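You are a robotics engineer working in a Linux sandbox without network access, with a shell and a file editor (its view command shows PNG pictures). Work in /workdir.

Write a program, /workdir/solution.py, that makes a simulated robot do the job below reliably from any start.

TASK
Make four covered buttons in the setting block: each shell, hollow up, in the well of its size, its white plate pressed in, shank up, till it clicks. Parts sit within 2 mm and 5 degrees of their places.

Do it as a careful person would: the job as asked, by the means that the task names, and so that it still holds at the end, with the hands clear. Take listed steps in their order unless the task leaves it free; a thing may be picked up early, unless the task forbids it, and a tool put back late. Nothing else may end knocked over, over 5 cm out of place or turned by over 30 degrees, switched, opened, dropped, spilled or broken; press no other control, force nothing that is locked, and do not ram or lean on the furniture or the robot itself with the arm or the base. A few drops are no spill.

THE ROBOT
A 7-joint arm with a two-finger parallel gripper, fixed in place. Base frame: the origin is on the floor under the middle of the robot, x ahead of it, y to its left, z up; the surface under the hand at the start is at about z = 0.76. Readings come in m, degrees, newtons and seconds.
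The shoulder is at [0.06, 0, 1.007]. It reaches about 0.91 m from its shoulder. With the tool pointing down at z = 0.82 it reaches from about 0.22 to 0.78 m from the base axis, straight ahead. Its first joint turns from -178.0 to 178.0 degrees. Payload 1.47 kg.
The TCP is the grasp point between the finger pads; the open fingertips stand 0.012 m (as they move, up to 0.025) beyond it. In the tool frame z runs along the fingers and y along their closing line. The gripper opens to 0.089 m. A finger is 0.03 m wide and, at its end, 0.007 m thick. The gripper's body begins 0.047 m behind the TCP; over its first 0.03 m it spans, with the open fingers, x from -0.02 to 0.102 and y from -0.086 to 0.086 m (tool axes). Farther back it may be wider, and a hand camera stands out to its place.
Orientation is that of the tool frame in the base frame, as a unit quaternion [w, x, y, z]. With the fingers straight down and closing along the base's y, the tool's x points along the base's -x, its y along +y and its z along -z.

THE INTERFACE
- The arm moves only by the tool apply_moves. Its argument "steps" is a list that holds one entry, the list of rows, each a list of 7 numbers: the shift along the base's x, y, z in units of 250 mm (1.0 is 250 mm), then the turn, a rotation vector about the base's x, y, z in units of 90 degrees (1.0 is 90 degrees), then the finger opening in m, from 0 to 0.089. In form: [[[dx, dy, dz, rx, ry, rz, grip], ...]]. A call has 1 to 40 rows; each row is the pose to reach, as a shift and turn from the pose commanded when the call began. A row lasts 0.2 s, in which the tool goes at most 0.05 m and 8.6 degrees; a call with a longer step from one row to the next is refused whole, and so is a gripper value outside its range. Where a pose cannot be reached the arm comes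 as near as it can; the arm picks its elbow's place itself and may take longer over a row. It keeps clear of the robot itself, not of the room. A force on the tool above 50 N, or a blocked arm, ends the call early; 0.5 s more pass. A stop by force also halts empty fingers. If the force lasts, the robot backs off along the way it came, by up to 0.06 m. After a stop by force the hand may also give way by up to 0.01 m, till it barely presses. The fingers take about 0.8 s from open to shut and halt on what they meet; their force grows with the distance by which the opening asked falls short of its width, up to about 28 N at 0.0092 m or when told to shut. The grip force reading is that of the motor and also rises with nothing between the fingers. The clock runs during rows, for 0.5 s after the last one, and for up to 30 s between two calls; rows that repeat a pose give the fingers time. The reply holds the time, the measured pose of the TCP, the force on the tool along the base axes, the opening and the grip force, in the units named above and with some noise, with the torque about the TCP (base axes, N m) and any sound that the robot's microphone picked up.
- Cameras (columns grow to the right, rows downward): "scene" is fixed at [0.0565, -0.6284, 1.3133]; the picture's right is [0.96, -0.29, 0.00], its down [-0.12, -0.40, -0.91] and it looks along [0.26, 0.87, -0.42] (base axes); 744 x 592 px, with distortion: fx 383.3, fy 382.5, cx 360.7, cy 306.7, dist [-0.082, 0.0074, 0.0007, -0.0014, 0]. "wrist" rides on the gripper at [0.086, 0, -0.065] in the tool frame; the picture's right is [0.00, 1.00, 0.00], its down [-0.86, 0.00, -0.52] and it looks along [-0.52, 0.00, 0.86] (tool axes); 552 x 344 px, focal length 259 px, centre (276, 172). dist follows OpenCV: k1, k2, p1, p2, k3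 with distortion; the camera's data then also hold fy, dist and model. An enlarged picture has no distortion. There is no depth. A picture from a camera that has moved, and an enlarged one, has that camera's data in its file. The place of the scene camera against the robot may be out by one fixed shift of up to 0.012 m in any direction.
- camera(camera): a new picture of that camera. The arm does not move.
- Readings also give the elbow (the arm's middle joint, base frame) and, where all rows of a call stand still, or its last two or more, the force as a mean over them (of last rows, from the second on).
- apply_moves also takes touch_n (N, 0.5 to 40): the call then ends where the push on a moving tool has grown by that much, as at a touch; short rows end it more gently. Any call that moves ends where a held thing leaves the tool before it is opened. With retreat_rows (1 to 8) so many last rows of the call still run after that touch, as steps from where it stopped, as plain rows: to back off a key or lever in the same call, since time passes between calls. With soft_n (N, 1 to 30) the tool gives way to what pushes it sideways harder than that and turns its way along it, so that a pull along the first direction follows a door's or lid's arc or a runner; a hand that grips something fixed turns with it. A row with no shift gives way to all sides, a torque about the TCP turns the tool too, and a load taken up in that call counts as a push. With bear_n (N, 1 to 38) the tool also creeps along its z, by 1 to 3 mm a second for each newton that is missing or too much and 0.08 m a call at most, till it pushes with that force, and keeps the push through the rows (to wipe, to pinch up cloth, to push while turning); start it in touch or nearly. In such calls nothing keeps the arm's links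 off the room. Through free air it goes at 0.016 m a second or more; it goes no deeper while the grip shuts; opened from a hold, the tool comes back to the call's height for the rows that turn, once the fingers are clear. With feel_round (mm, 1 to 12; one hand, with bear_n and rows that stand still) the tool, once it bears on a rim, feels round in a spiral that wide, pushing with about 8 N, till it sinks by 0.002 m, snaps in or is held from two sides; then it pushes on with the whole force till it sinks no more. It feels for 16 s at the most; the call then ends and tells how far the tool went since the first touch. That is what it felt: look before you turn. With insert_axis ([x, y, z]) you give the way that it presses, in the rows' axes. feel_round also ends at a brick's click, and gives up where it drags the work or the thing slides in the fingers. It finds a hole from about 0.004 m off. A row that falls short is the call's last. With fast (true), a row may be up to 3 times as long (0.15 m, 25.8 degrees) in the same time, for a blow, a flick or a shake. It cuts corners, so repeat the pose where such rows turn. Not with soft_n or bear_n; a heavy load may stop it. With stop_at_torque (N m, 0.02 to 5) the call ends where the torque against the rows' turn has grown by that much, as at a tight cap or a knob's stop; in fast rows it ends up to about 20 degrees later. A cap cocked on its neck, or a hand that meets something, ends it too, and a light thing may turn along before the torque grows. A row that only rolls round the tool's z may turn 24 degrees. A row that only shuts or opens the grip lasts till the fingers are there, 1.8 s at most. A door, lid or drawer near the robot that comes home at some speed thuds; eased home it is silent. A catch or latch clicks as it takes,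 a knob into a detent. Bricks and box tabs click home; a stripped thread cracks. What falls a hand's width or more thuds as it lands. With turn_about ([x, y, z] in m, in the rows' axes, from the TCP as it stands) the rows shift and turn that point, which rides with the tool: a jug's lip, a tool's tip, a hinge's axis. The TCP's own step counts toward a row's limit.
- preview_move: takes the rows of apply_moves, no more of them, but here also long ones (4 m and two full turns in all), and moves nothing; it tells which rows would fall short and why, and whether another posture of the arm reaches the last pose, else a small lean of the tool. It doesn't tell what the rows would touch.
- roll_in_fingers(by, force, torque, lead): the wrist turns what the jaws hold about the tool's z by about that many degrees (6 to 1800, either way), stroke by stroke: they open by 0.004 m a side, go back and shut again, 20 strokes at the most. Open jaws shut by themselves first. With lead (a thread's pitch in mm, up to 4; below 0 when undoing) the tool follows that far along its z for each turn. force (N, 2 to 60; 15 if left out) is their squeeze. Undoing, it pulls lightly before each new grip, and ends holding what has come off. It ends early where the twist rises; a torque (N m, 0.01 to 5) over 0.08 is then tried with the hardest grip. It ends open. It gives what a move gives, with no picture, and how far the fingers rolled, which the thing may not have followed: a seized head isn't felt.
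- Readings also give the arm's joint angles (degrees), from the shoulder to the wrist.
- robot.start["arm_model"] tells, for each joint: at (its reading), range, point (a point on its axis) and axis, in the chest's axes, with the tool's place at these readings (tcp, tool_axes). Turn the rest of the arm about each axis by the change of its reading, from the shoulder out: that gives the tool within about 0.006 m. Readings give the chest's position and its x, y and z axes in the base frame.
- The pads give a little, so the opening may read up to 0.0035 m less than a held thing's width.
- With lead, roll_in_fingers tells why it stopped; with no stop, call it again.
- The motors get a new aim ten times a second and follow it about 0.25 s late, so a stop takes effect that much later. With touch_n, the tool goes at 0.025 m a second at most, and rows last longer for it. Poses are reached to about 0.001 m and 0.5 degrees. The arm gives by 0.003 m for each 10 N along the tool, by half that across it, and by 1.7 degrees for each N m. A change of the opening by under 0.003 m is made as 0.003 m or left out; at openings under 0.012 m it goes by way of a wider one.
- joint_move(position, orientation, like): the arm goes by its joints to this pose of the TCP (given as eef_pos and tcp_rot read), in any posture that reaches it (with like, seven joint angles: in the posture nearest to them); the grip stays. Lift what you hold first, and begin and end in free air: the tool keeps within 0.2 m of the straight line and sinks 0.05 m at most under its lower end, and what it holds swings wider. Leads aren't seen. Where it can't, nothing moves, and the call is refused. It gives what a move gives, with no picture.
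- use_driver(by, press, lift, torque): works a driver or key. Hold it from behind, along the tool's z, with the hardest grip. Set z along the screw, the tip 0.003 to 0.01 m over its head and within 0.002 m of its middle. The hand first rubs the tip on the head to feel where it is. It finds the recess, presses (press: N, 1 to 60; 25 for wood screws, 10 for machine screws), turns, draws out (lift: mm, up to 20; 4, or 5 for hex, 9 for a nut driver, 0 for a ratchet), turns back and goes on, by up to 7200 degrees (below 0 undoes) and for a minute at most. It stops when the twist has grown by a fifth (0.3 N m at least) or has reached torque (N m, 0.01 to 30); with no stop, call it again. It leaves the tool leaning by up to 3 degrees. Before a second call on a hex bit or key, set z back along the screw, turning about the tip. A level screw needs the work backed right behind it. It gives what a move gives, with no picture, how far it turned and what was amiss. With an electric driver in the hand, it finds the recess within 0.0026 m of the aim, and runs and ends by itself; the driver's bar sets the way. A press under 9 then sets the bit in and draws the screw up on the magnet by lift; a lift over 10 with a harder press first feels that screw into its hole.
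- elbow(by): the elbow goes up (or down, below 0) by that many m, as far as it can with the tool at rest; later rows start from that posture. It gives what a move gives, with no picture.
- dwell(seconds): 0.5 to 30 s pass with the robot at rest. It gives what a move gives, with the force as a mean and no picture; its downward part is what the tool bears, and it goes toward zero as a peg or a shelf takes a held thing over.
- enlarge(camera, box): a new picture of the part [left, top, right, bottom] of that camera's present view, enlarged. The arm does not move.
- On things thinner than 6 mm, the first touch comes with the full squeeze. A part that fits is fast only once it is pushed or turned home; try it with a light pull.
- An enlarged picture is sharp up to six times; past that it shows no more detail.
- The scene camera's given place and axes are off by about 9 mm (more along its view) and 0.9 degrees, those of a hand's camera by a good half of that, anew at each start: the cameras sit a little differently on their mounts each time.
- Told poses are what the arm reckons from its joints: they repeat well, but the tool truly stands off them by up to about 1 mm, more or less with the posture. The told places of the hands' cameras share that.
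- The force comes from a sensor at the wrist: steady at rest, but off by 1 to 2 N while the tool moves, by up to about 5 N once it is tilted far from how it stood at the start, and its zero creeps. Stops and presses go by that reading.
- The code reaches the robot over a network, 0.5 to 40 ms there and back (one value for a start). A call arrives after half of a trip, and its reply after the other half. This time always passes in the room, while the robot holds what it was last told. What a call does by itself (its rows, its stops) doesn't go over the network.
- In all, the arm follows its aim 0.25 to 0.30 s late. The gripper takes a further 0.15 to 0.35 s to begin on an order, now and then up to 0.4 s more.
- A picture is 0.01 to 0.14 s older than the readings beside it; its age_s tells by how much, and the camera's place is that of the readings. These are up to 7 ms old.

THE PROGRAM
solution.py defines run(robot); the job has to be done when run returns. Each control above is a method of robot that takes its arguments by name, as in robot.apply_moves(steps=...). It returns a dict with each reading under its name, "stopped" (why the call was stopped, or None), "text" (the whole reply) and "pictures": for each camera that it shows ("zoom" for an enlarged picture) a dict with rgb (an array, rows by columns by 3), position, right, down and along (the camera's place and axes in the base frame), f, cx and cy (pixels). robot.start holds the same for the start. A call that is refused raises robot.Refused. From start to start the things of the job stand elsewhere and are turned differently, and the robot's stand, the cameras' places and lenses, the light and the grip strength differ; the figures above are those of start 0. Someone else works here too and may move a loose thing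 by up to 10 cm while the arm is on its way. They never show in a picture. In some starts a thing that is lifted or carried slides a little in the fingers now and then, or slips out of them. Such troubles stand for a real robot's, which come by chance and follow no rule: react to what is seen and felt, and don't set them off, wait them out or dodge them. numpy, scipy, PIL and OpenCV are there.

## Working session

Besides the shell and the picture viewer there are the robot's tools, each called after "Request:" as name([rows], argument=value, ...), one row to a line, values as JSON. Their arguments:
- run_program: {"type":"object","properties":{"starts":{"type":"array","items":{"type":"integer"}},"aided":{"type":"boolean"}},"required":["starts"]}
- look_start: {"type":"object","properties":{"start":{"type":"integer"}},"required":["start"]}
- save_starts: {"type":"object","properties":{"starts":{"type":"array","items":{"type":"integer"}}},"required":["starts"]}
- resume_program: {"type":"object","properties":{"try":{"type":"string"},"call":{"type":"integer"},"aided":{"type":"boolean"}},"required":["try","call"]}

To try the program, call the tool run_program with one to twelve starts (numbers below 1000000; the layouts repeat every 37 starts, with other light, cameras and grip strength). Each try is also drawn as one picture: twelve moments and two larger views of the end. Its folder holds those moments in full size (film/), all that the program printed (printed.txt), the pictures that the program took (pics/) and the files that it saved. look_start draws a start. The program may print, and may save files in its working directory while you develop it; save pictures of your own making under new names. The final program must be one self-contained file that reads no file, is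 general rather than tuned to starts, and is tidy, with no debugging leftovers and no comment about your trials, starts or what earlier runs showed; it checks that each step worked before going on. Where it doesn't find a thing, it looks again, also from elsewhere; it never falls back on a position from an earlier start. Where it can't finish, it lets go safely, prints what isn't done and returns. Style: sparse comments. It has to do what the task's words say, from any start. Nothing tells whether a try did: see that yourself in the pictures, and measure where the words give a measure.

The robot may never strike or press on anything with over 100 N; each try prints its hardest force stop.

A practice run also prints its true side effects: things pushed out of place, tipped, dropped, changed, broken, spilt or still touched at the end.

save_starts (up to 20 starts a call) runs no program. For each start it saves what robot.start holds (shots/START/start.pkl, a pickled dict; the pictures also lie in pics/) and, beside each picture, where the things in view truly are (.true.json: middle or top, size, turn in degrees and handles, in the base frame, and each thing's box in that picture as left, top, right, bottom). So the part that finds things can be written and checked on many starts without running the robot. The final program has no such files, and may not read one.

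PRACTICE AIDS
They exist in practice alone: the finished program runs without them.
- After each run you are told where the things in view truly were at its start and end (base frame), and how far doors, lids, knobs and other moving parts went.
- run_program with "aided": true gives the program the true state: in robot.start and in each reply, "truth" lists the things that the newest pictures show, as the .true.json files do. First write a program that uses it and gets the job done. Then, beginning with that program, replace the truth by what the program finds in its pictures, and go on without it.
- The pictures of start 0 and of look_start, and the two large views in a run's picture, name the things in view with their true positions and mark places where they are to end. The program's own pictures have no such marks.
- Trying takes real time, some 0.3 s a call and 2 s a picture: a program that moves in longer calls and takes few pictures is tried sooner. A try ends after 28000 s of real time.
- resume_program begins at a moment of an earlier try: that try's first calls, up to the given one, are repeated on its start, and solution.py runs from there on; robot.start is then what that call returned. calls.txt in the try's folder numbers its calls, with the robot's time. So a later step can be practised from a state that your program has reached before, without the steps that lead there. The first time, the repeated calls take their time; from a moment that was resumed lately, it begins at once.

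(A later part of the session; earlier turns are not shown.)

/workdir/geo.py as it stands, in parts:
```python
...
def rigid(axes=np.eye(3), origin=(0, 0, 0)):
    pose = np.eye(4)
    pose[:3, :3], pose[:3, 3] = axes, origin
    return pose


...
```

```bash
cd /workdir && ls && cat geo.py cam.py arm.py ex.py
```

```text
arm.py
ba.py
ba2.py
ba3.py
base.py
cam.py
chk.py
ex.py
geo.py
lab.py
m1.png
m2.png
m3.png
mont.py
pics
runs
shots
show.py
solution.py
start0
t1.py
v.py
v2.py
x7.npy
"""Makes four covered buttons: each shell goes into its well, then its plate is pressed in till it clicks."""
from dataclasses import dataclass

import cv2
import numpy as np
from numpy.linalg import inv, norm
from scipy.ndimage import gaussian_filter1d, maximum_filter
from scipy.spatial.transform import Rotation

MM = 0.001
DEG = np.pi / 180
UP = np.array([0.0, 0.0, 1.0])
TABLE = 0.76

SHOULDER = np.array([0.06, 0.0, 1.007])
UPPER_ARM, FOREARM, WRIST_OFFSET, HAND = 0.2977, 0.3512, 0.076, 0.247
OPEN = 0.089
FINGER_HALF_WIDTH, FINGER_THICKNESS = 15 * MM, 7 * MM

# The block's frame is in the middle of its top, a part's frame in the middle of its underside.
BLOCK_HALF = np.array([127.0, 42.0]) * MM
BLOCK_HEIGHT, WELL_DEPTH = 20 * MM, 7 * MM
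WELLS = np.array([[-101, 2, 0], [-47, 2, 0], [15, 2, 0], [85, 2, 0]]) * MM
RADII = np.array([14, 18, 22, 26]) * MM
SHELL_HEIGHT, SHELL_FLOOR = 13 * MM, 7.5 * MM
PLATE_HEIGHT, PLATE_TOP, SHANK_RADIUS = 13.5 * MM, 3.5 * MM, 6 * MM


# ---------------------------------------------------------------- geometry

def rigid(axes=np.eye(3), origin=(0, 0, 0)):
    pose = np.eye(4)
    pose[:3, :3], pose[:3, 3] = axes, origin
    return pose


def turn(vector):
    return Rotation.from_rotvec(vector).as_matrix()


def nudge(step):
    return rigid(turn(step[3:]), step[:3])


def shifted(pose, shift):
    return rigid(pose[:3, :3], pose[:3, 3] + shift)


def transform(pose, points):
    return points @ pose[:3, :3].T + pose[:3, 3]


def unit(vectors):
    return vectors / np.maximum(norm(vectors, axis=-1, keepdims=True), 1e-12)


def angle(a, b):
    return np.arctan2(norm(np.cross(a, b)), a @ b)


def heading(yaw):
    return np.array([np.cos(yaw), np.sin(yaw), 0.0])


def azimuth(point):
    return np.arctan2(point[1] - SHOULDER[1], point[0] - SHOULDER[0])


def upright(origin, axis=UP, yaw=0.0):
    """The frame at origin whose z is axis and whose x heads along yaw."""
    side = unit(np.cross(axis, heading(yaw)))
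    return rigid(np.column_stack([np.cross(side, axis), side, axis]), origin)


def tool_axes(yaw, lean):
    """Fingers down and leaning forward along yaw, with the camera on the forward side."""
    return turn(yaw * UP) @ turn([0, -lean, 0]) @ np.diag([1.0, -1.0, -1.0])


def finger_reach(width):
    """How far the fingertips stand beyond the TCP at this opening."""
    return np.interp(width / MM, [0, 10, 20, 30, 40, 50, 60, 70, 89],
                     [24.1, 24.8, 25.0, 24.8, 23.9, 22.6, 20.8, 18.4, 12.1]) * MM


def wrist_centre(tool):
    back = tool[:3, 3] - HAND * tool[:3, 2] - SHOULDER
    return back - WRIST_OFFSET * unit(back - (back @ tool[:3, 2]) * tool[:3, 2])


def reachable(tool, margin=0.014):
    return 0.17 < norm(wrist_centre(tool)) < UPPER_ARM + FOREARM - margin


def posture(tool):
    """Joint angles near those that reach the pose with the elbow straight above the arm."""
    wrist = wrist_centre(tool)
    span, swing = norm(wrist), np.arctan2(wrist[1], wrist[0])
    bend = np.arccos(np.clip((span ** 2 - UPPER_ARM ** 2 - FOREARM ** 2) / (2 * UPPER_ARM * FOREARM), -1, 1))
    rise = angle(wrist, UP) - np.arctan2(FOREARM * np.sin(bend), UPPER_ARM + FOREARM * np.cos(bend))
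    shoulder, elbow = rise - 10.2 * DEG, bend + 22.9 * DEG
    axes = turn([0, -shoulder - elbow, 0]) @ turn(-swing * UP) @ tool[:3, :3]
    twist = np.arctan2(axes[1, 2], axes[0, 2])
    spin = np.arctan2(-axes[2, 1], axes[2, 0])
    pitch = angle(axes[:, 2], UP)
    if abs(twist) > np.pi / 2:
        twist, pitch, spin = twist - np.copysign(np.pi, twist), -pitch, spin - np.copysign(np.pi, spin)
    return np.array([swing, shoulder, 0, elbow, twist, pitch, spin])


CAMERA = rigid(np.column_stack([[0, 1, 0], unit(np.array([-0.8557, 0, -0.5175])),
                                unit(np.array([-0.5175, 0, 0.8557]))]), [0.0863, 0, -0.0648])


def view_pose(point, distance, swing=0.0, lean=25 * DEG):
    """A comfortable tool pose whose camera looks at the point, leaning about as asked; or None."""
    for trial in sorted(np.arange(0, 46, 2.5) * DEG, key=lambda other: abs(other - lean)):
        axes = tool_axes(azimuth(point) + swing, trial)
        tool = rigid(axes, point - axes @ transform(CAMERA, distance * UP))
        if reachable(tool, 0.025) and posture(tool)[5] > 20 * DEG:
            return tool
    return None


# ---------------------------------------------------------------- pictures

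class View:
    """A picture with its camera, corrected by the mount's error, and the hand that it shows."""

    def __init__(self, picture, mount=np.eye(4), width=None):
        axes = np.column_stack([picture['right'], picture['down'], picture['along']])
        self.told = rigid(Rotation.from_matrix(axes).as_matrix(), picture['position'])
        self.camera = self.told @ mount
        self.tool = self.told @ inv(CAMERA)
        self.rgb = np.asarray(picture['rgb'], np.float32)
        self.size = np.array(self.rgb.shape[1::-1])
        self.focal = np.array([picture['f'], picture.get('fy', picture['f'])])
        self.centre = np.array([picture['cx'], picture['cy']])
        self.radial = np.asarray(picture.get('dist', [0, 0]))[:2]
        self.width = width

    def project(self, points, camera=None):
        local = transform(inv(self.camera if camera is None else camera), points)
        flat = local[..., :2] / np.maximum(local[..., 2:], 1e-3)
        if self.radial.any():
            square = np.minimum((flat ** 2).sum(-1, keepdims=True), 4)
            flat = flat * (1 + self.radial[0] * square + self.radial[1] * square ** 2)
        return self.centre + self.focal * flat

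    def inside(self, pixels, border=3):
        return ((pixels > border) & (pixels < self.size - border)).all(-1)

    def sample(self, pixels):
        return cv2.remap(self.rgb, (pixels - 0.5).astype(np.float32), None, cv2.INTER_LINEAR,
                         borderMode=cv2.BORDER_REPLICATE)

    def behind_fingers(self, points):
        hidden = np.zeros(len(points), bool)
        if self.width is None:
            return hidden
        to_tool = inv(self.tool)
        eye = transform(to_tool, self.camera[:3, 3])
        rays = transform(to_tool, points) - eye + 1e-9
        inner, tip = self.width / 2 - 0.4 * MM, finger_reach(self.width) + 0.5 * MM
        half = FINGER_HALF_WIDTH + 0.7 * MM
        for side in (-1, 1):
            for thick, end in ((9 * MM, tip), (18 * MM, tip - 16 * MM), (40 * MM, tip - 45 * MM)):
                box = np.array([[-half, side * inner, -0.06], [half, side * (inner + thick), end]])
                cuts = (box[:, None] - eye) / rays
                enter, leave = cuts.min(0).max(1), cuts.max(0).min(1)
                hidden |= (enter < leave) & (enter < 1) & (leave > 0)
        return hidden


# ---------------------------------------------------------------- the arm

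class Arm:
    """Moves and pictures in one frame: that of the hand camera's told poses."""

    def __init__(self, robot):
        self.robot = robot
        self.reply = robot.start
        self.grip = OPEN
        self.mount = np.eye(4)
        self.biases = []
        self.heard = []
        self._take(robot.start['pictures']['wrist'])

    @property
    def pose(self):
        axes = Rotation.from_quat(np.roll(self.reply['tcp_rot'], -1)).as_matrix()
        return rigid(axes, self.reply['eef_pos'] + self.bias)

    @property
    def bias(self):
        return np.median(self.biases[-9:], axis=0)

    @property
    def width(self):
        return self.reply['width']

    @property
    def force(self):
        return np.array(self.reply.get('mean force', self.reply['force']))

    def _note(self, reply):
        self.reply = reply
        if reply.get('heard'):
            self.heard.append(str(reply['heard']))
        return reply['stopped']

    def _take(self, picture):
        view = View(picture, self.mount, self.width)
        self.biases.append(view.tool[:3, 3] - self.reply['eef_pos'])
        return view

    def picture(self):
        return self._take(self.robot.camera(camera='wrist')['pictures']['wrist'])

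    def close_up(self, point, radius):
        """An enlarged picture of the ball of this radius round the point."""
        whole = View(self.robot.start['pictures']['wrist'])
        local = transform(inv(self.pose @ CAMERA @ self.mount), point)
        middle = whole.centre + whole.focal * local[:2] / local[2]
        half = whole.size / 2 * np.clip(2 * whole.focal[1] * radius / local[2] / whole.size[1], 1 / 6, 1)
        middle = np.clip(middle, half, whole.size - half)
        box = [int(round(edge)) for edge in (*(middle - half), *(middle + half))]
        return self._take(self.robot.enlarge(camera='wrist', box=box)['pictures']['zoom'])

    def step(self, shift=(0, 0, 0), spin=(0, 0, 0), pace=0.03, hold=1, **options):
        """Shifts and turns the tool by about pace a row. Returns why it stopped early, if it did."""
        count = int(np.clip(np.ceil(max(norm(shift) / pace, norm(spin) / (5 * DEG))), 1, 40 - hold))
        parts = np.minimum(np.arange(1, count + hold + 1) / count, 1)
        if not options:
            parts = parts - 0.4 * np.sin(2 * np.pi * parts) / (2 * np.pi)
        row = np.concatenate([np.divide(shift, 0.25), np.divide(spin, 90 * DEG)])
        rows = [[*(part * row).tolist(), float(self.grip)] for part in parts]
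        return self._note(self.robot.apply_moves(steps=[rows], **options))

    def move(self, target, **options):
        pose = self.pose
        spin = Rotation.from_matrix(target[:3, :3] @ pose[:3, :3].T).as_rotvec()
        return self.step(target[:3, 3] - pose[:3, 3], spin, **options)

    def at(self, target, within=2 * MM):
        error = inv(target) @ self.pose
        return norm(error[:3, 3]) < within and Rotation.from_matrix(error[:3, :3]).magnitude() < 2 * DEG

    def set_grip(self, width):
        self.grip = float(np.clip(width, 0, OPEN))
        self.step(hold=0)

    def rise(self, height):
        if self.pose[2, 3] < height - 5 * MM:
            self.step((height - self.pose[2, 3]) * UP, hold=0)

    def swing(self, target):
        """Goes through free air to the pose, in the plain elbow-up posture. Returns whether it got there."""
        self.rise(TABLE + 0.11)
        above = shifted(target, max(TABLE + 0.11 - target[2, 3], 0) * UP)
        while not reachable(above, 0.008) and norm(wrist_centre(above)) > 0.5:
            above = shifted(above, -5 * MM * heading(azimuth(above[:3, 3])))
        try:
            self._note(self.robot.joint_move(
                position=(above[:3, 3] - self.bias).tolist(),
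                orientation=np.roll(Rotation.from_matrix(above[:3, :3]).as_quat(), 1).tolist(),
                like=(posture(above) / DEG).tolist()))
        except self.robot.Refused:
            return False
        if not self.at(target):
            self.move(target)
        return self.at(target, 5 * MM)


def run(robot):
    import pickle
    a = Arm(robot); out = []
    T = {t['name']: t for t in robot.start['truth']}
    B = np.array(T['setting block']['centre']) + [0, 0, .01]
    def shot(tag):
        r = robot.camera(camera='wrist')
        out.append(dict(tag=tag, pic=r['pictures']['wrist'], truth=r['truth'], width=a.width))
    for sw in (-50, -25, 0, 25, 50):
        p = SHOULDER * [1, 1, 0] + TABLE * UP + 0.6 * heading(azimuth(B) + sw * DEG)
        t = view_pose(p, 0.37, 0, 30 * DEG)
        print(sw, a.swing(t), a.reply['joint angles'], (a.pose[:3, 3] - t[:3, 3]) / MM); shot('scan')
    for sw, ln, d in ((0, 30, .23), (0, 0, .2), (70, 0, .21), (140, 0, .21), (-70, 0, .21), (-140, 0, .21)):
        p = B.copy()
        for k in range(12):
            t = view_pose(p, d, sw * DEG, ln * DEG)
            if t is not None: break
            p = p - 0.01 * heading(azimuth(B))
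        else: continue
        print(sw, k, a.swing(t), a.reply['joint angles'], (a.pose[:3, 3] - t[:3, 3]) / MM); shot('block')
    pickle.dump(out, open('data.pkl', 'wb'))
```

```bash
cd /workdir && cat mont.py lab.py && ls runs && ls runs/007_start0 && cat shots/0/pics/*wrist.true.json | head -c 3000
```

```text
import sys,numpy as np
from PIL import Image
def mont(files,cols,out,scale=1):
    ims=[Image.open(f).convert('RGB') for f in files]
    w=max(i.width for i in ims);h=max(i.height for i in ims)
    w=int(w*scale);h=int(h*scale)
    rows=(len(ims)+cols-1)//cols
    M=Image.new('RGB',(w*cols,h*rows))
    for k,i in enumerate(ims):
        i=i.resize((int(i.width*scale),int(i.height*scale)),Image.LANCZOS)
        M.paste(i,((k%cols)*w,(k//cols)*h))
    M.save(out)
if __name__=='__main__':
    mont(sys.argv[4:],int(sys.argv[1]),sys.argv[3],float(sys.argv[2]))
import pickle,numpy as np,cv2
from PIL import Image
from scipy.optimize import least_squares
from scipy.ndimage import gaussian_filter1d
from base import *
np.set_printoptions(precision=4,suppress=True,linewidth=170)
def M(ims,cols,out):
    w=max(i.shape[1] for i in ims);h=max(i.shape[0] for i in ims)
    A=np.zeros((h*((len(ims)+cols-1)//cols),w*cols,3),np.uint8)
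    for k,i in enumerate(ims): A[(k//cols)*h:(k//cols)*h+i.shape[0],(k%cols)*w:(k%cols)*w+i.shape[1]]=i
    Image.fromarray(A).save(out)
def campose(w,e):
    Rc=Rot.from_matrix(np.array([w['right'],w['down'],w['along']]).T).as_matrix()
    return w['position']+Rc@e[:3], Rc@Rot.from_rotvec(e[3:6]).as_matrix()
def proj(w,e,P):
    c,R=campose(w,e);d=(P-c)@R
    f=w['f']*(1+(e[6] if len(e)>6 else 0))
    return np.stack([w['cx']+f*d[...,0]/d[...,2],w['cy']+f*d[...,1]/d[...,2]],-1)
def edges(img,uv,n,rng):
    s=np.arange(-rng-2,rng+2.01,.5);t=np.stack([-n[:,1],n[:,0]],1)
    prof=0
    for k in(-1,0,1):
        q=uv[:,None]+s[None,:,None]*n[:,None]+k*t[:,None]-.5
        prof=prof+cv2.remap(img,q[...,0].astype('f'),q[...,1].astype('f'),cv2.INTER_CUBIC,borderMode=cv2.BORDER_REPLICATE)/3
    g=np.linalg.norm(gaussian_filter1d(prof,1.5,axis=1,order=1),axis=2)*2
    gg=g*np.exp(-.5*(s/rng)**2);gg[:,:4]=0;gg[:,-4:]=0
    i=gg.argmax(1).clip(1,len(s)-2);r=np.arange(len(uv));a,b,c=g[r,i-1],g[r,i],g[r,i+1]
    off=s[i]+.25*((a-c)/np.minimum(a-2*b+c,-1e-6)).clip(-2,2)
    ok=(b>=a)&(b>=c)&(b>5)&(uv[:,0]>3)&(uv[:,1]>3)&(uv[:,0]<img.shape[1]-3)&(uv[:,1]<img.shape[0]-3)
    return uv+off[:,None]*n,b,ok
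003_start0
004_start7
005_start7
006_start7
007_start0
007_start10
007_start12
007_start13
007_start14
007_start15
007_start17
007_start2
007_start20
007_start25
007_start4
007_start5
calls.txt
data.pkl
film
film.png
pics
printed.txt
solution.py
{"time_s": 0.0, "things": [{"name": "setting block", "centre": [0.599, 0.327, 0.771], "size": [0.254, 0.084, 0.02], "yaw": -21.0, "tilt": 1, "foot_top_z": [0.76, 0.783], "box": [174, 225, 243, 319]}, {"name": "red button shell", "centre": [0.496, 0.219, 0.766], "size": [0.028, 0.028, 0.013], "yaw": -10.0, "tilt": 0, "foot_top_z": [0.76, 0.773]}, {"name": "yellow button shell", "centre": [0.339, 0.436, 0.766], "size": [0.036, 0.036, 0.013], "yaw": -133.0, "tilt": 0, "foot_top_z": [0.76, 0.773], "box": [240, 154, 263, 177]}, {"name": "green button shell", "centre": [0.376, 0.342, 0.766], "size": [0.044, 0.044, 0.013], "yaw": -125.0, "tilt": 0, "foot_top_z": [0.76, 0.773], "box": [181, 173, 210, 198]}, {"name": "blue button shell", "centre": [0.549, 0.175, 0.766], "size": [0.052, 0.052, 0.013], "yaw": 142.0, "tilt": 0, "foot_top_z": [0.76, 0.773], "box": [111, 248, 120, 261]}, {"name": "tiny button plate", "centre": [0.624, 0.1, 0.767], "size": [0.022, 0.022, 0.014], "yaw": -20.0, "tilt": 0, "foot_top_z": [0.76, 0.774]}, {"name": "small button plate", "centre": [0.818, 0.166, 0.767], "size": [0.03, 0.03, 0.014], "yaw": 110.0, "tilt": 0, "foot_top_z": [0.76, 0.774], "box": [153, 326, 162, 336]}, {"name": "medium button plate", "centre": [0.759, -0.003, 0.767], "size": [0.038, 0.038, 0.014], "yaw": -108.0, "tilt": 0, "foot_top_z": [0.76, 0.774]}, {"name": "large button plate", "centre": [0.703, 0.059, 0.767], "size": [0.046, 0.046, 0.014], "yaw": 127.0, "tilt": 0, "foot_top_z": [0.76, 0.774]}, {"name": "set square", "centre": [0.529,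 0.602, 0.761], "size": [0.25, 0.144, 0.003], "yaw": -41.0, "tilt": 0, "foot_top_z": [0.76, 0.763], "box": [273, 188, 409, 265]}]}
```

```bash
cd /workdir && cat > look7.py <<'E'
import pickle,sys,numpy as np
from PIL import Image
def M(ims,cols,out):
    w=max(i.shape[1] for i in ims);h=max(i.shape[0] for i in ims)
    A=np.zeros((h*((len(ims)+cols-1)//cols),w*cols,3),np.uint8)
    for k,i in enumerate(ims): A[(k//cols)*h:(k//cols)*h+i.shape[0],(k%cols)*w:(k%cols)*w+i.shape[1]]=i
    Image.fromarray(A).save(out)
if __name__=='__main__':
    D=pickle.load(open(f'runs/007_start{sys.argv[1]}/data.pkl','rb'))
    M([d['pic']['rgb'] for d in D],3,'m1.png')
E
python3 look7.py 5; cat runs/007_start5/printed.txt | head -30
```

```text
-50 True [-4.3, -2.9, -2.0, 121.7, 0.0, 31.1, 0.0] [-0.58793886 -0.04970303 -0.15442976]
-25 True [8.3, -2.8, 10.5, 121.2, 0.4, 31.6, 0.1] [-0.18250914  1.26867643  0.64557024]
0 True [37.2, -2.8, 6.4, 121.2, 0.2, 31.7, 0.0] [ 1.08445432 -1.20025582 -0.05442976]
25 True [64.3, -2.8, 4.4, 121.3, 0.2, 31.7, 0.0] [-0.4974185  -0.18023792 -0.05442976]
50 True [90.8, -2.9, 3.3, 121.6, -0.3, 31.1, 0.2] [-2.46425502 -0.02821588  0.24557024]
0 0 True [42.2, 6.0, 1.6, 127.5, -0.6, 24.1, 0.5] [ 0.31875677 -0.54717755 -0.38156355]
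0 0 True [44.4, 26.4, -0.9, 95.2, 0.6, 58.2, -0.3] [ 0.36024092 -0.08648472  0.16320461]
70 0 True [44.3, 24.2, 1.9, 97.0, -0.9, 58.8, -67.2] [0.00067461 0.54288995 0.30632757]
140 0 True [42.0, 19.5, 3.6, 104.0, -1.4, 56.4, -137.5] [-1.93721157e-05  9.41858811e-02 -2.93672430e-01]
-70 0 True [42.5, 24.2, -1.0, 97.1, 0.6, 58.8, 67.5] [ 0.10241168 -0.30333832 -0.29367243]
-140 0 True [43.8, 19.4, -1.7, 104.0, 0.8, 56.3, 138.0] [-0.00440349  0.1573886   0.60632757]
```

View /workdir/m1.png

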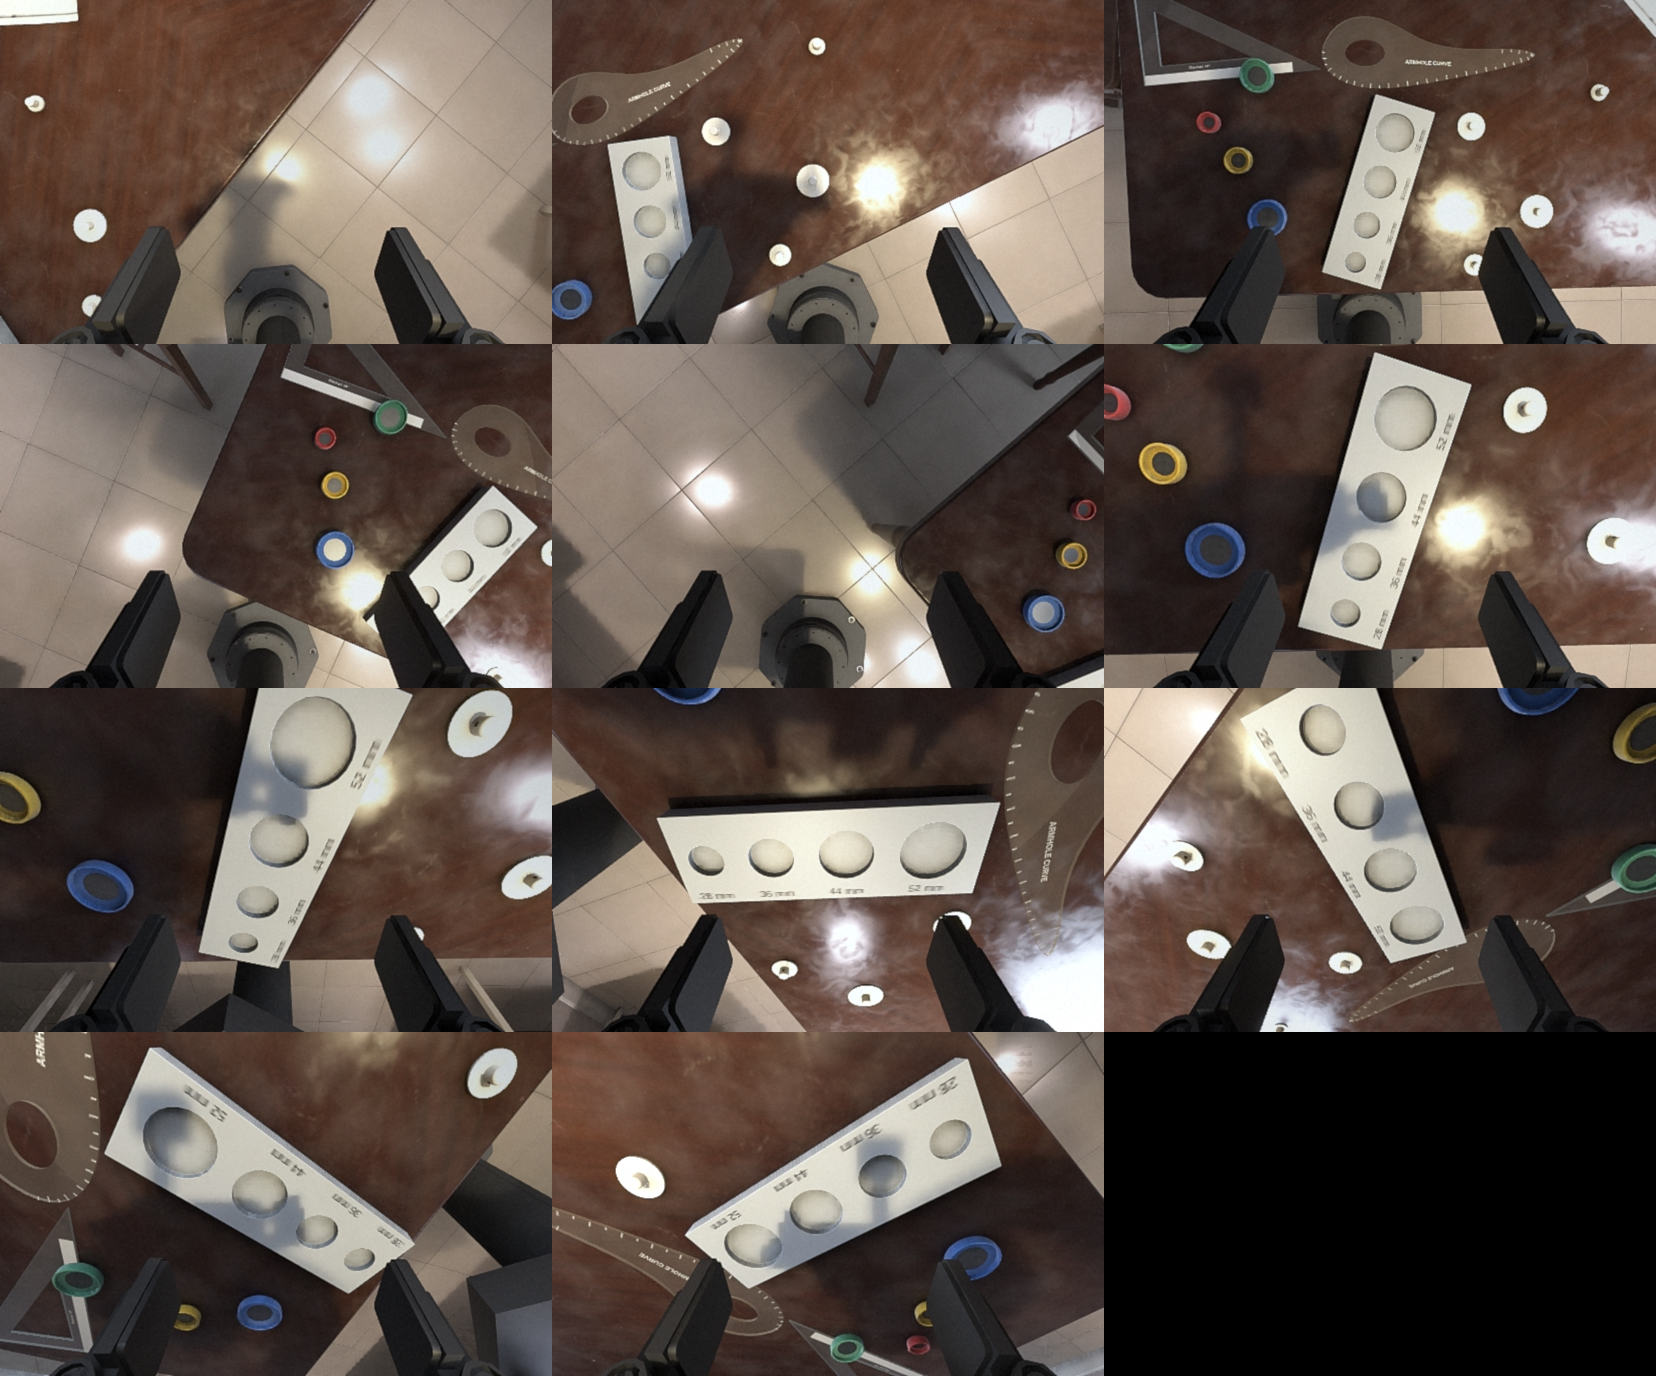

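```bash
cd /workdir && cat > t2.py <<'E'
import pickle,numpy as np
from look7 import M
ims=[]
for s in (0,2,4,10,12,13,14,15,17,20,25):
    D=pickle.load(open(f'runs/007_start{s}/data.pkl','rb'))
    ims.append(D[2]['pic']['rgb'])
M(ims,3,'m1.png')
E
python3 t2.py
```

```text
(no output)
```

View /workdir/m1.png

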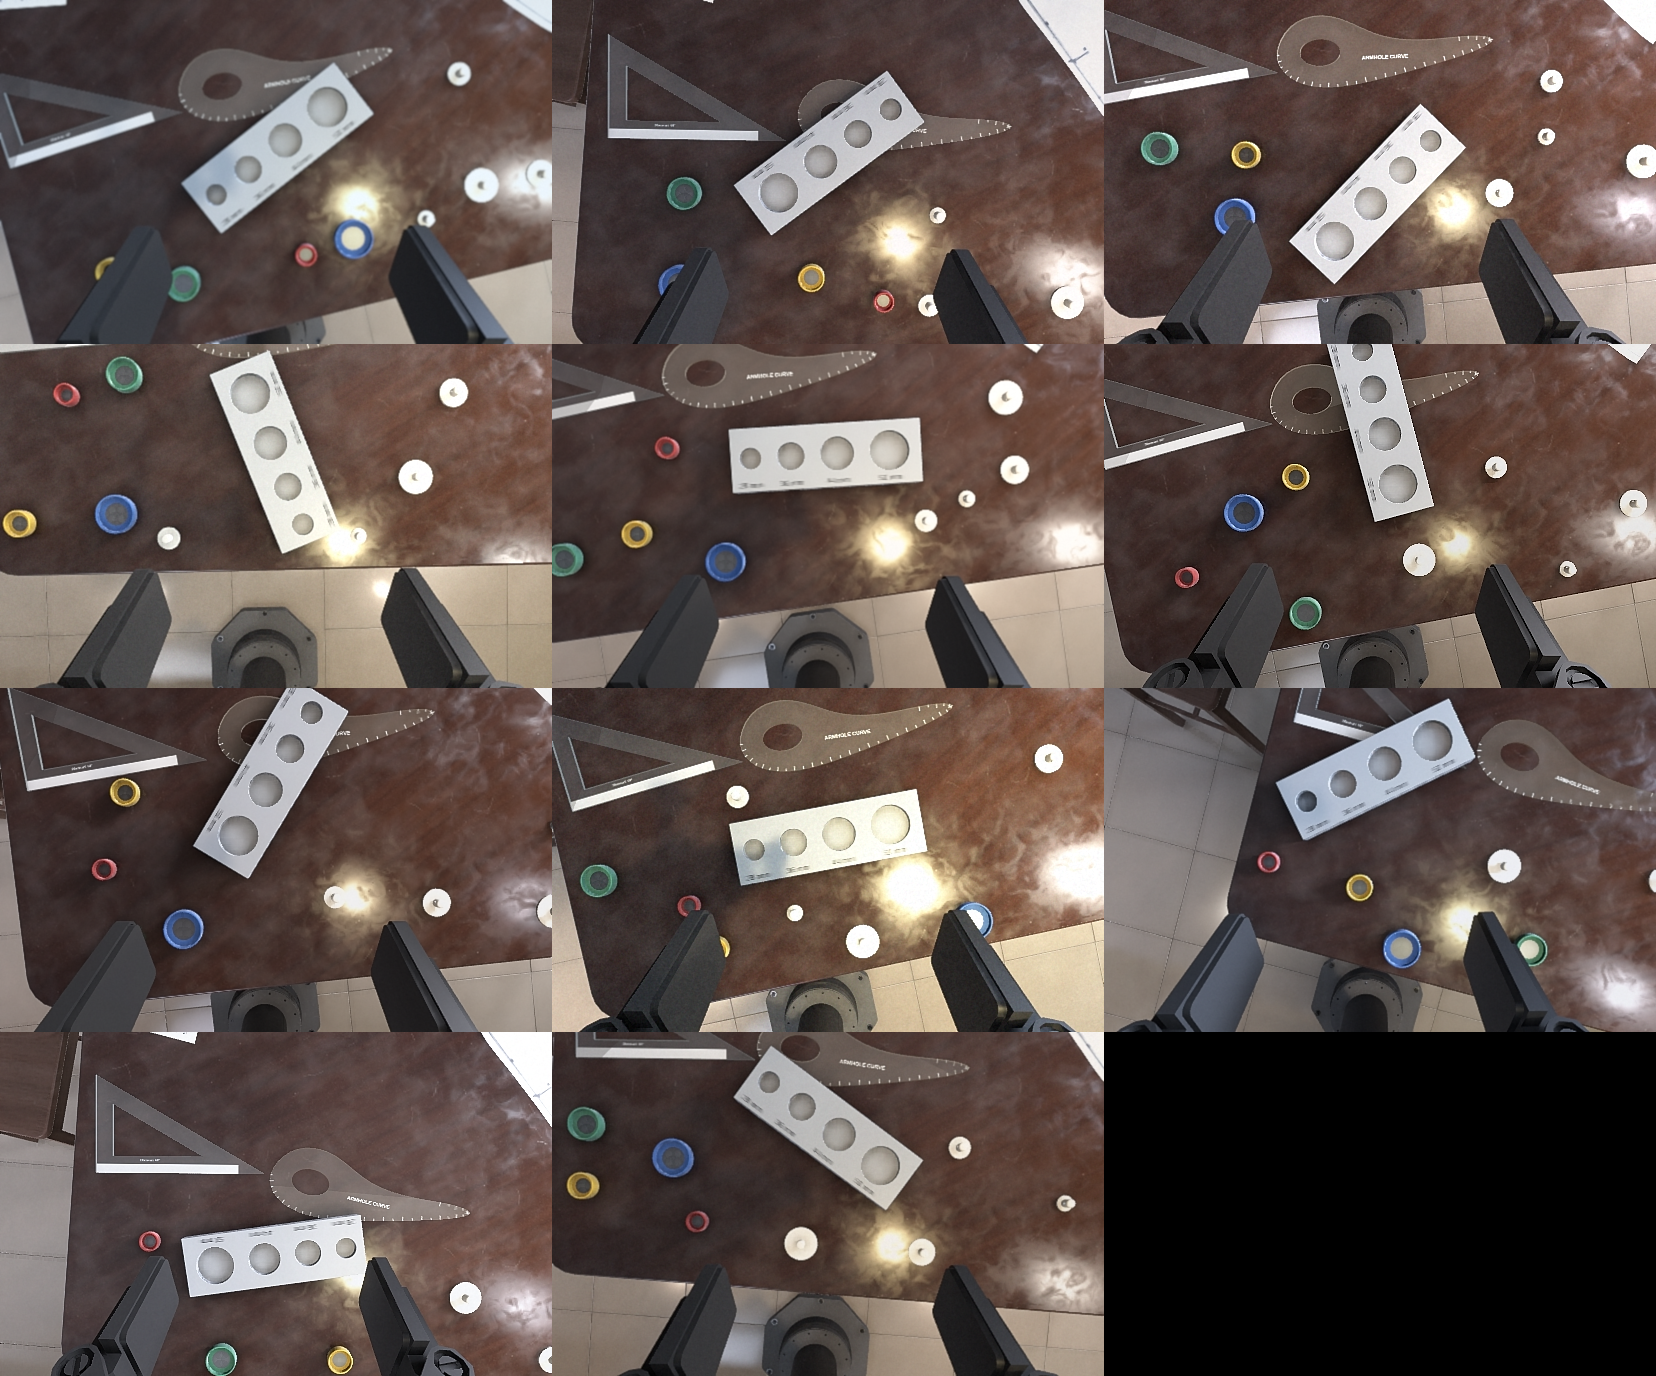

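```bash
cd /workdir && cat > t2.py <<'E'
import pickle,numpy as np
from look7 import M
D=pickle.load(open('runs/005_start7/data.pkl','rb'))
print([d['tag'] for d in D])
M([d['zoom']['rgb'] for d in D[10:] if d.get('zoom') is not None][0::2],3,'m1.png')
D=pickle.load(open('runs/006_start7/data.pkl','rb'))
print([d['tag'] for d in D]); print(D[0].keys(), D[0]['zoom'].keys())
from geo import *
for s in range(0,27,3):
    S=pickle.load(open(f'shots/{s}/start.pkl','rb')); p=S['pictures']['wrist']
    T=rigid(Rotation.from_quat(np.roll(S['tcp_rot'],-1)).as_matrix(),S['eef_pos'])
    C=rigid(np.column_stack([p['right'],p['down'],p['along']]),p['position'])
    print(s,p['f'],p['cx'],p['cy'],p['rgb'].shape,np.round((inv(T)@C)[:3,3]*1e3,1),np.round((inv(T)@C)[:3,2],4), np.round(S['chest position'],4))
E
python3 t2.py
```

```text
['block', 'block', 'block', 'block', 'block', 'block', 'block', 'block', 'block', 'block', 'green button shell', 'green button shell', 'green button shell', 'red button shell', 'red button shell', 'red button shell', 'yellow button shell', 'yellow button shell', 'yellow button shell', 'blue button shell', 'blue button shell', 'blue button shell', 'tiny button plate', 'tiny button plate', 'tiny button plate', 'small button plate', 'small button plate', 'small button plate', 'large button plate', 'large button plate', 'large button plate', 'medium button plate', 'medium button plate', 'medium button plate']
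['shell before', 'shell closed', 'shell hover', 'shell touch', 'shell left', 'plate before', 'plate closed', 'plate hover', 'plate touch', 'pushed', 'plate left', 'pressed', 'shell before', 'shell closed', 'shell hover', 'shell touch', 'shell left', 'plate before', 'plate closed', 'plate hover', 'plate touch', 'pushed', 'plate left', 'pressed', 'shell before', 'shell closed', 'shell hover', 'shell touch', 'shell left', 'plate before', 'plate closed', 'plate hover', 'plate touch', 'pushed', 'plate left', 'pressed', 'shell before', 'shell closed', 'shell hover', 'shell touch', 'shell left', 'plate before', 'plate closed', 'plate hover', 'plate touch', 'pushed', 'plate left', 'pressed']
dict_keys(['tag', 'full', 'zoom', 'truth']) dict_keys(['position', 'right', 'down', 'along', 'f', 'cx', 'cy', 'age_s', 'rgb'])
0 259.0 276.0 172.0 (344, 552, 3) [ 86.3  -0.7 -64.8] [-5.174e-01 -1.000e-04  8.558e-01] [1.0000e-04 1.0000e-04 1.0071e+00]
3 259.0 276.0 172.0 (344, 552, 3) [ 85.7  -0.9 -64.6] [-0.5192  0.0022  0.8546] [1.0000e-04 1.0000e-04 1.0069e+00]
6 259.0 276.0 172.0 (344, 552, 3) [ 86.7  -0.6 -64.9] [-0.5162 -0.001   0.8564] [1.0000e-04 1.0000e-04 1.0072e+00]
9 259.0 276.0 172.0 (344, 552, 3) [ 85.4   0.6 -64.7] [-0.5169 -0.0023  0.8561] [-0.     0.     1.007]
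12 259.0 276.0 172.0 (344, 552, 3) [ 86.7   0.8 -64.8] [-0.519  -0.0015  0.8548] [-0.000e+00  2.000e-04  1.007e+00]
15 259.0 276.0 172.0 (344, 552, 3) [ 85.9  -0.3 -64.7] [-5.177e-01 -6.000e-04  8.556e-01] [-0.     0.     1.007]
18 259.0 276.0 172.0 (344, 552, 3) [ 86.6   1.  -65.1] [-0.5176 -0.0016  0.8556] [-2.0000e-04  2.0000e-04  1.0072e+00]
21 259.0 276.0 172.0 (344, 552, 3) [ 86.7   0.1 -64.6] [-0.5169  0.0017  0.8561] [ 2.0000e-04 -0.0000e+00  1.0069e+00]
24 259.0 276.0 172.0 (344, 552, 3) [ 86.9   0.6 -64.9] [-0.5168  0.002   0.8561] [ 0.0000e+00 -1.0000e-04  1.0071e+00]
```

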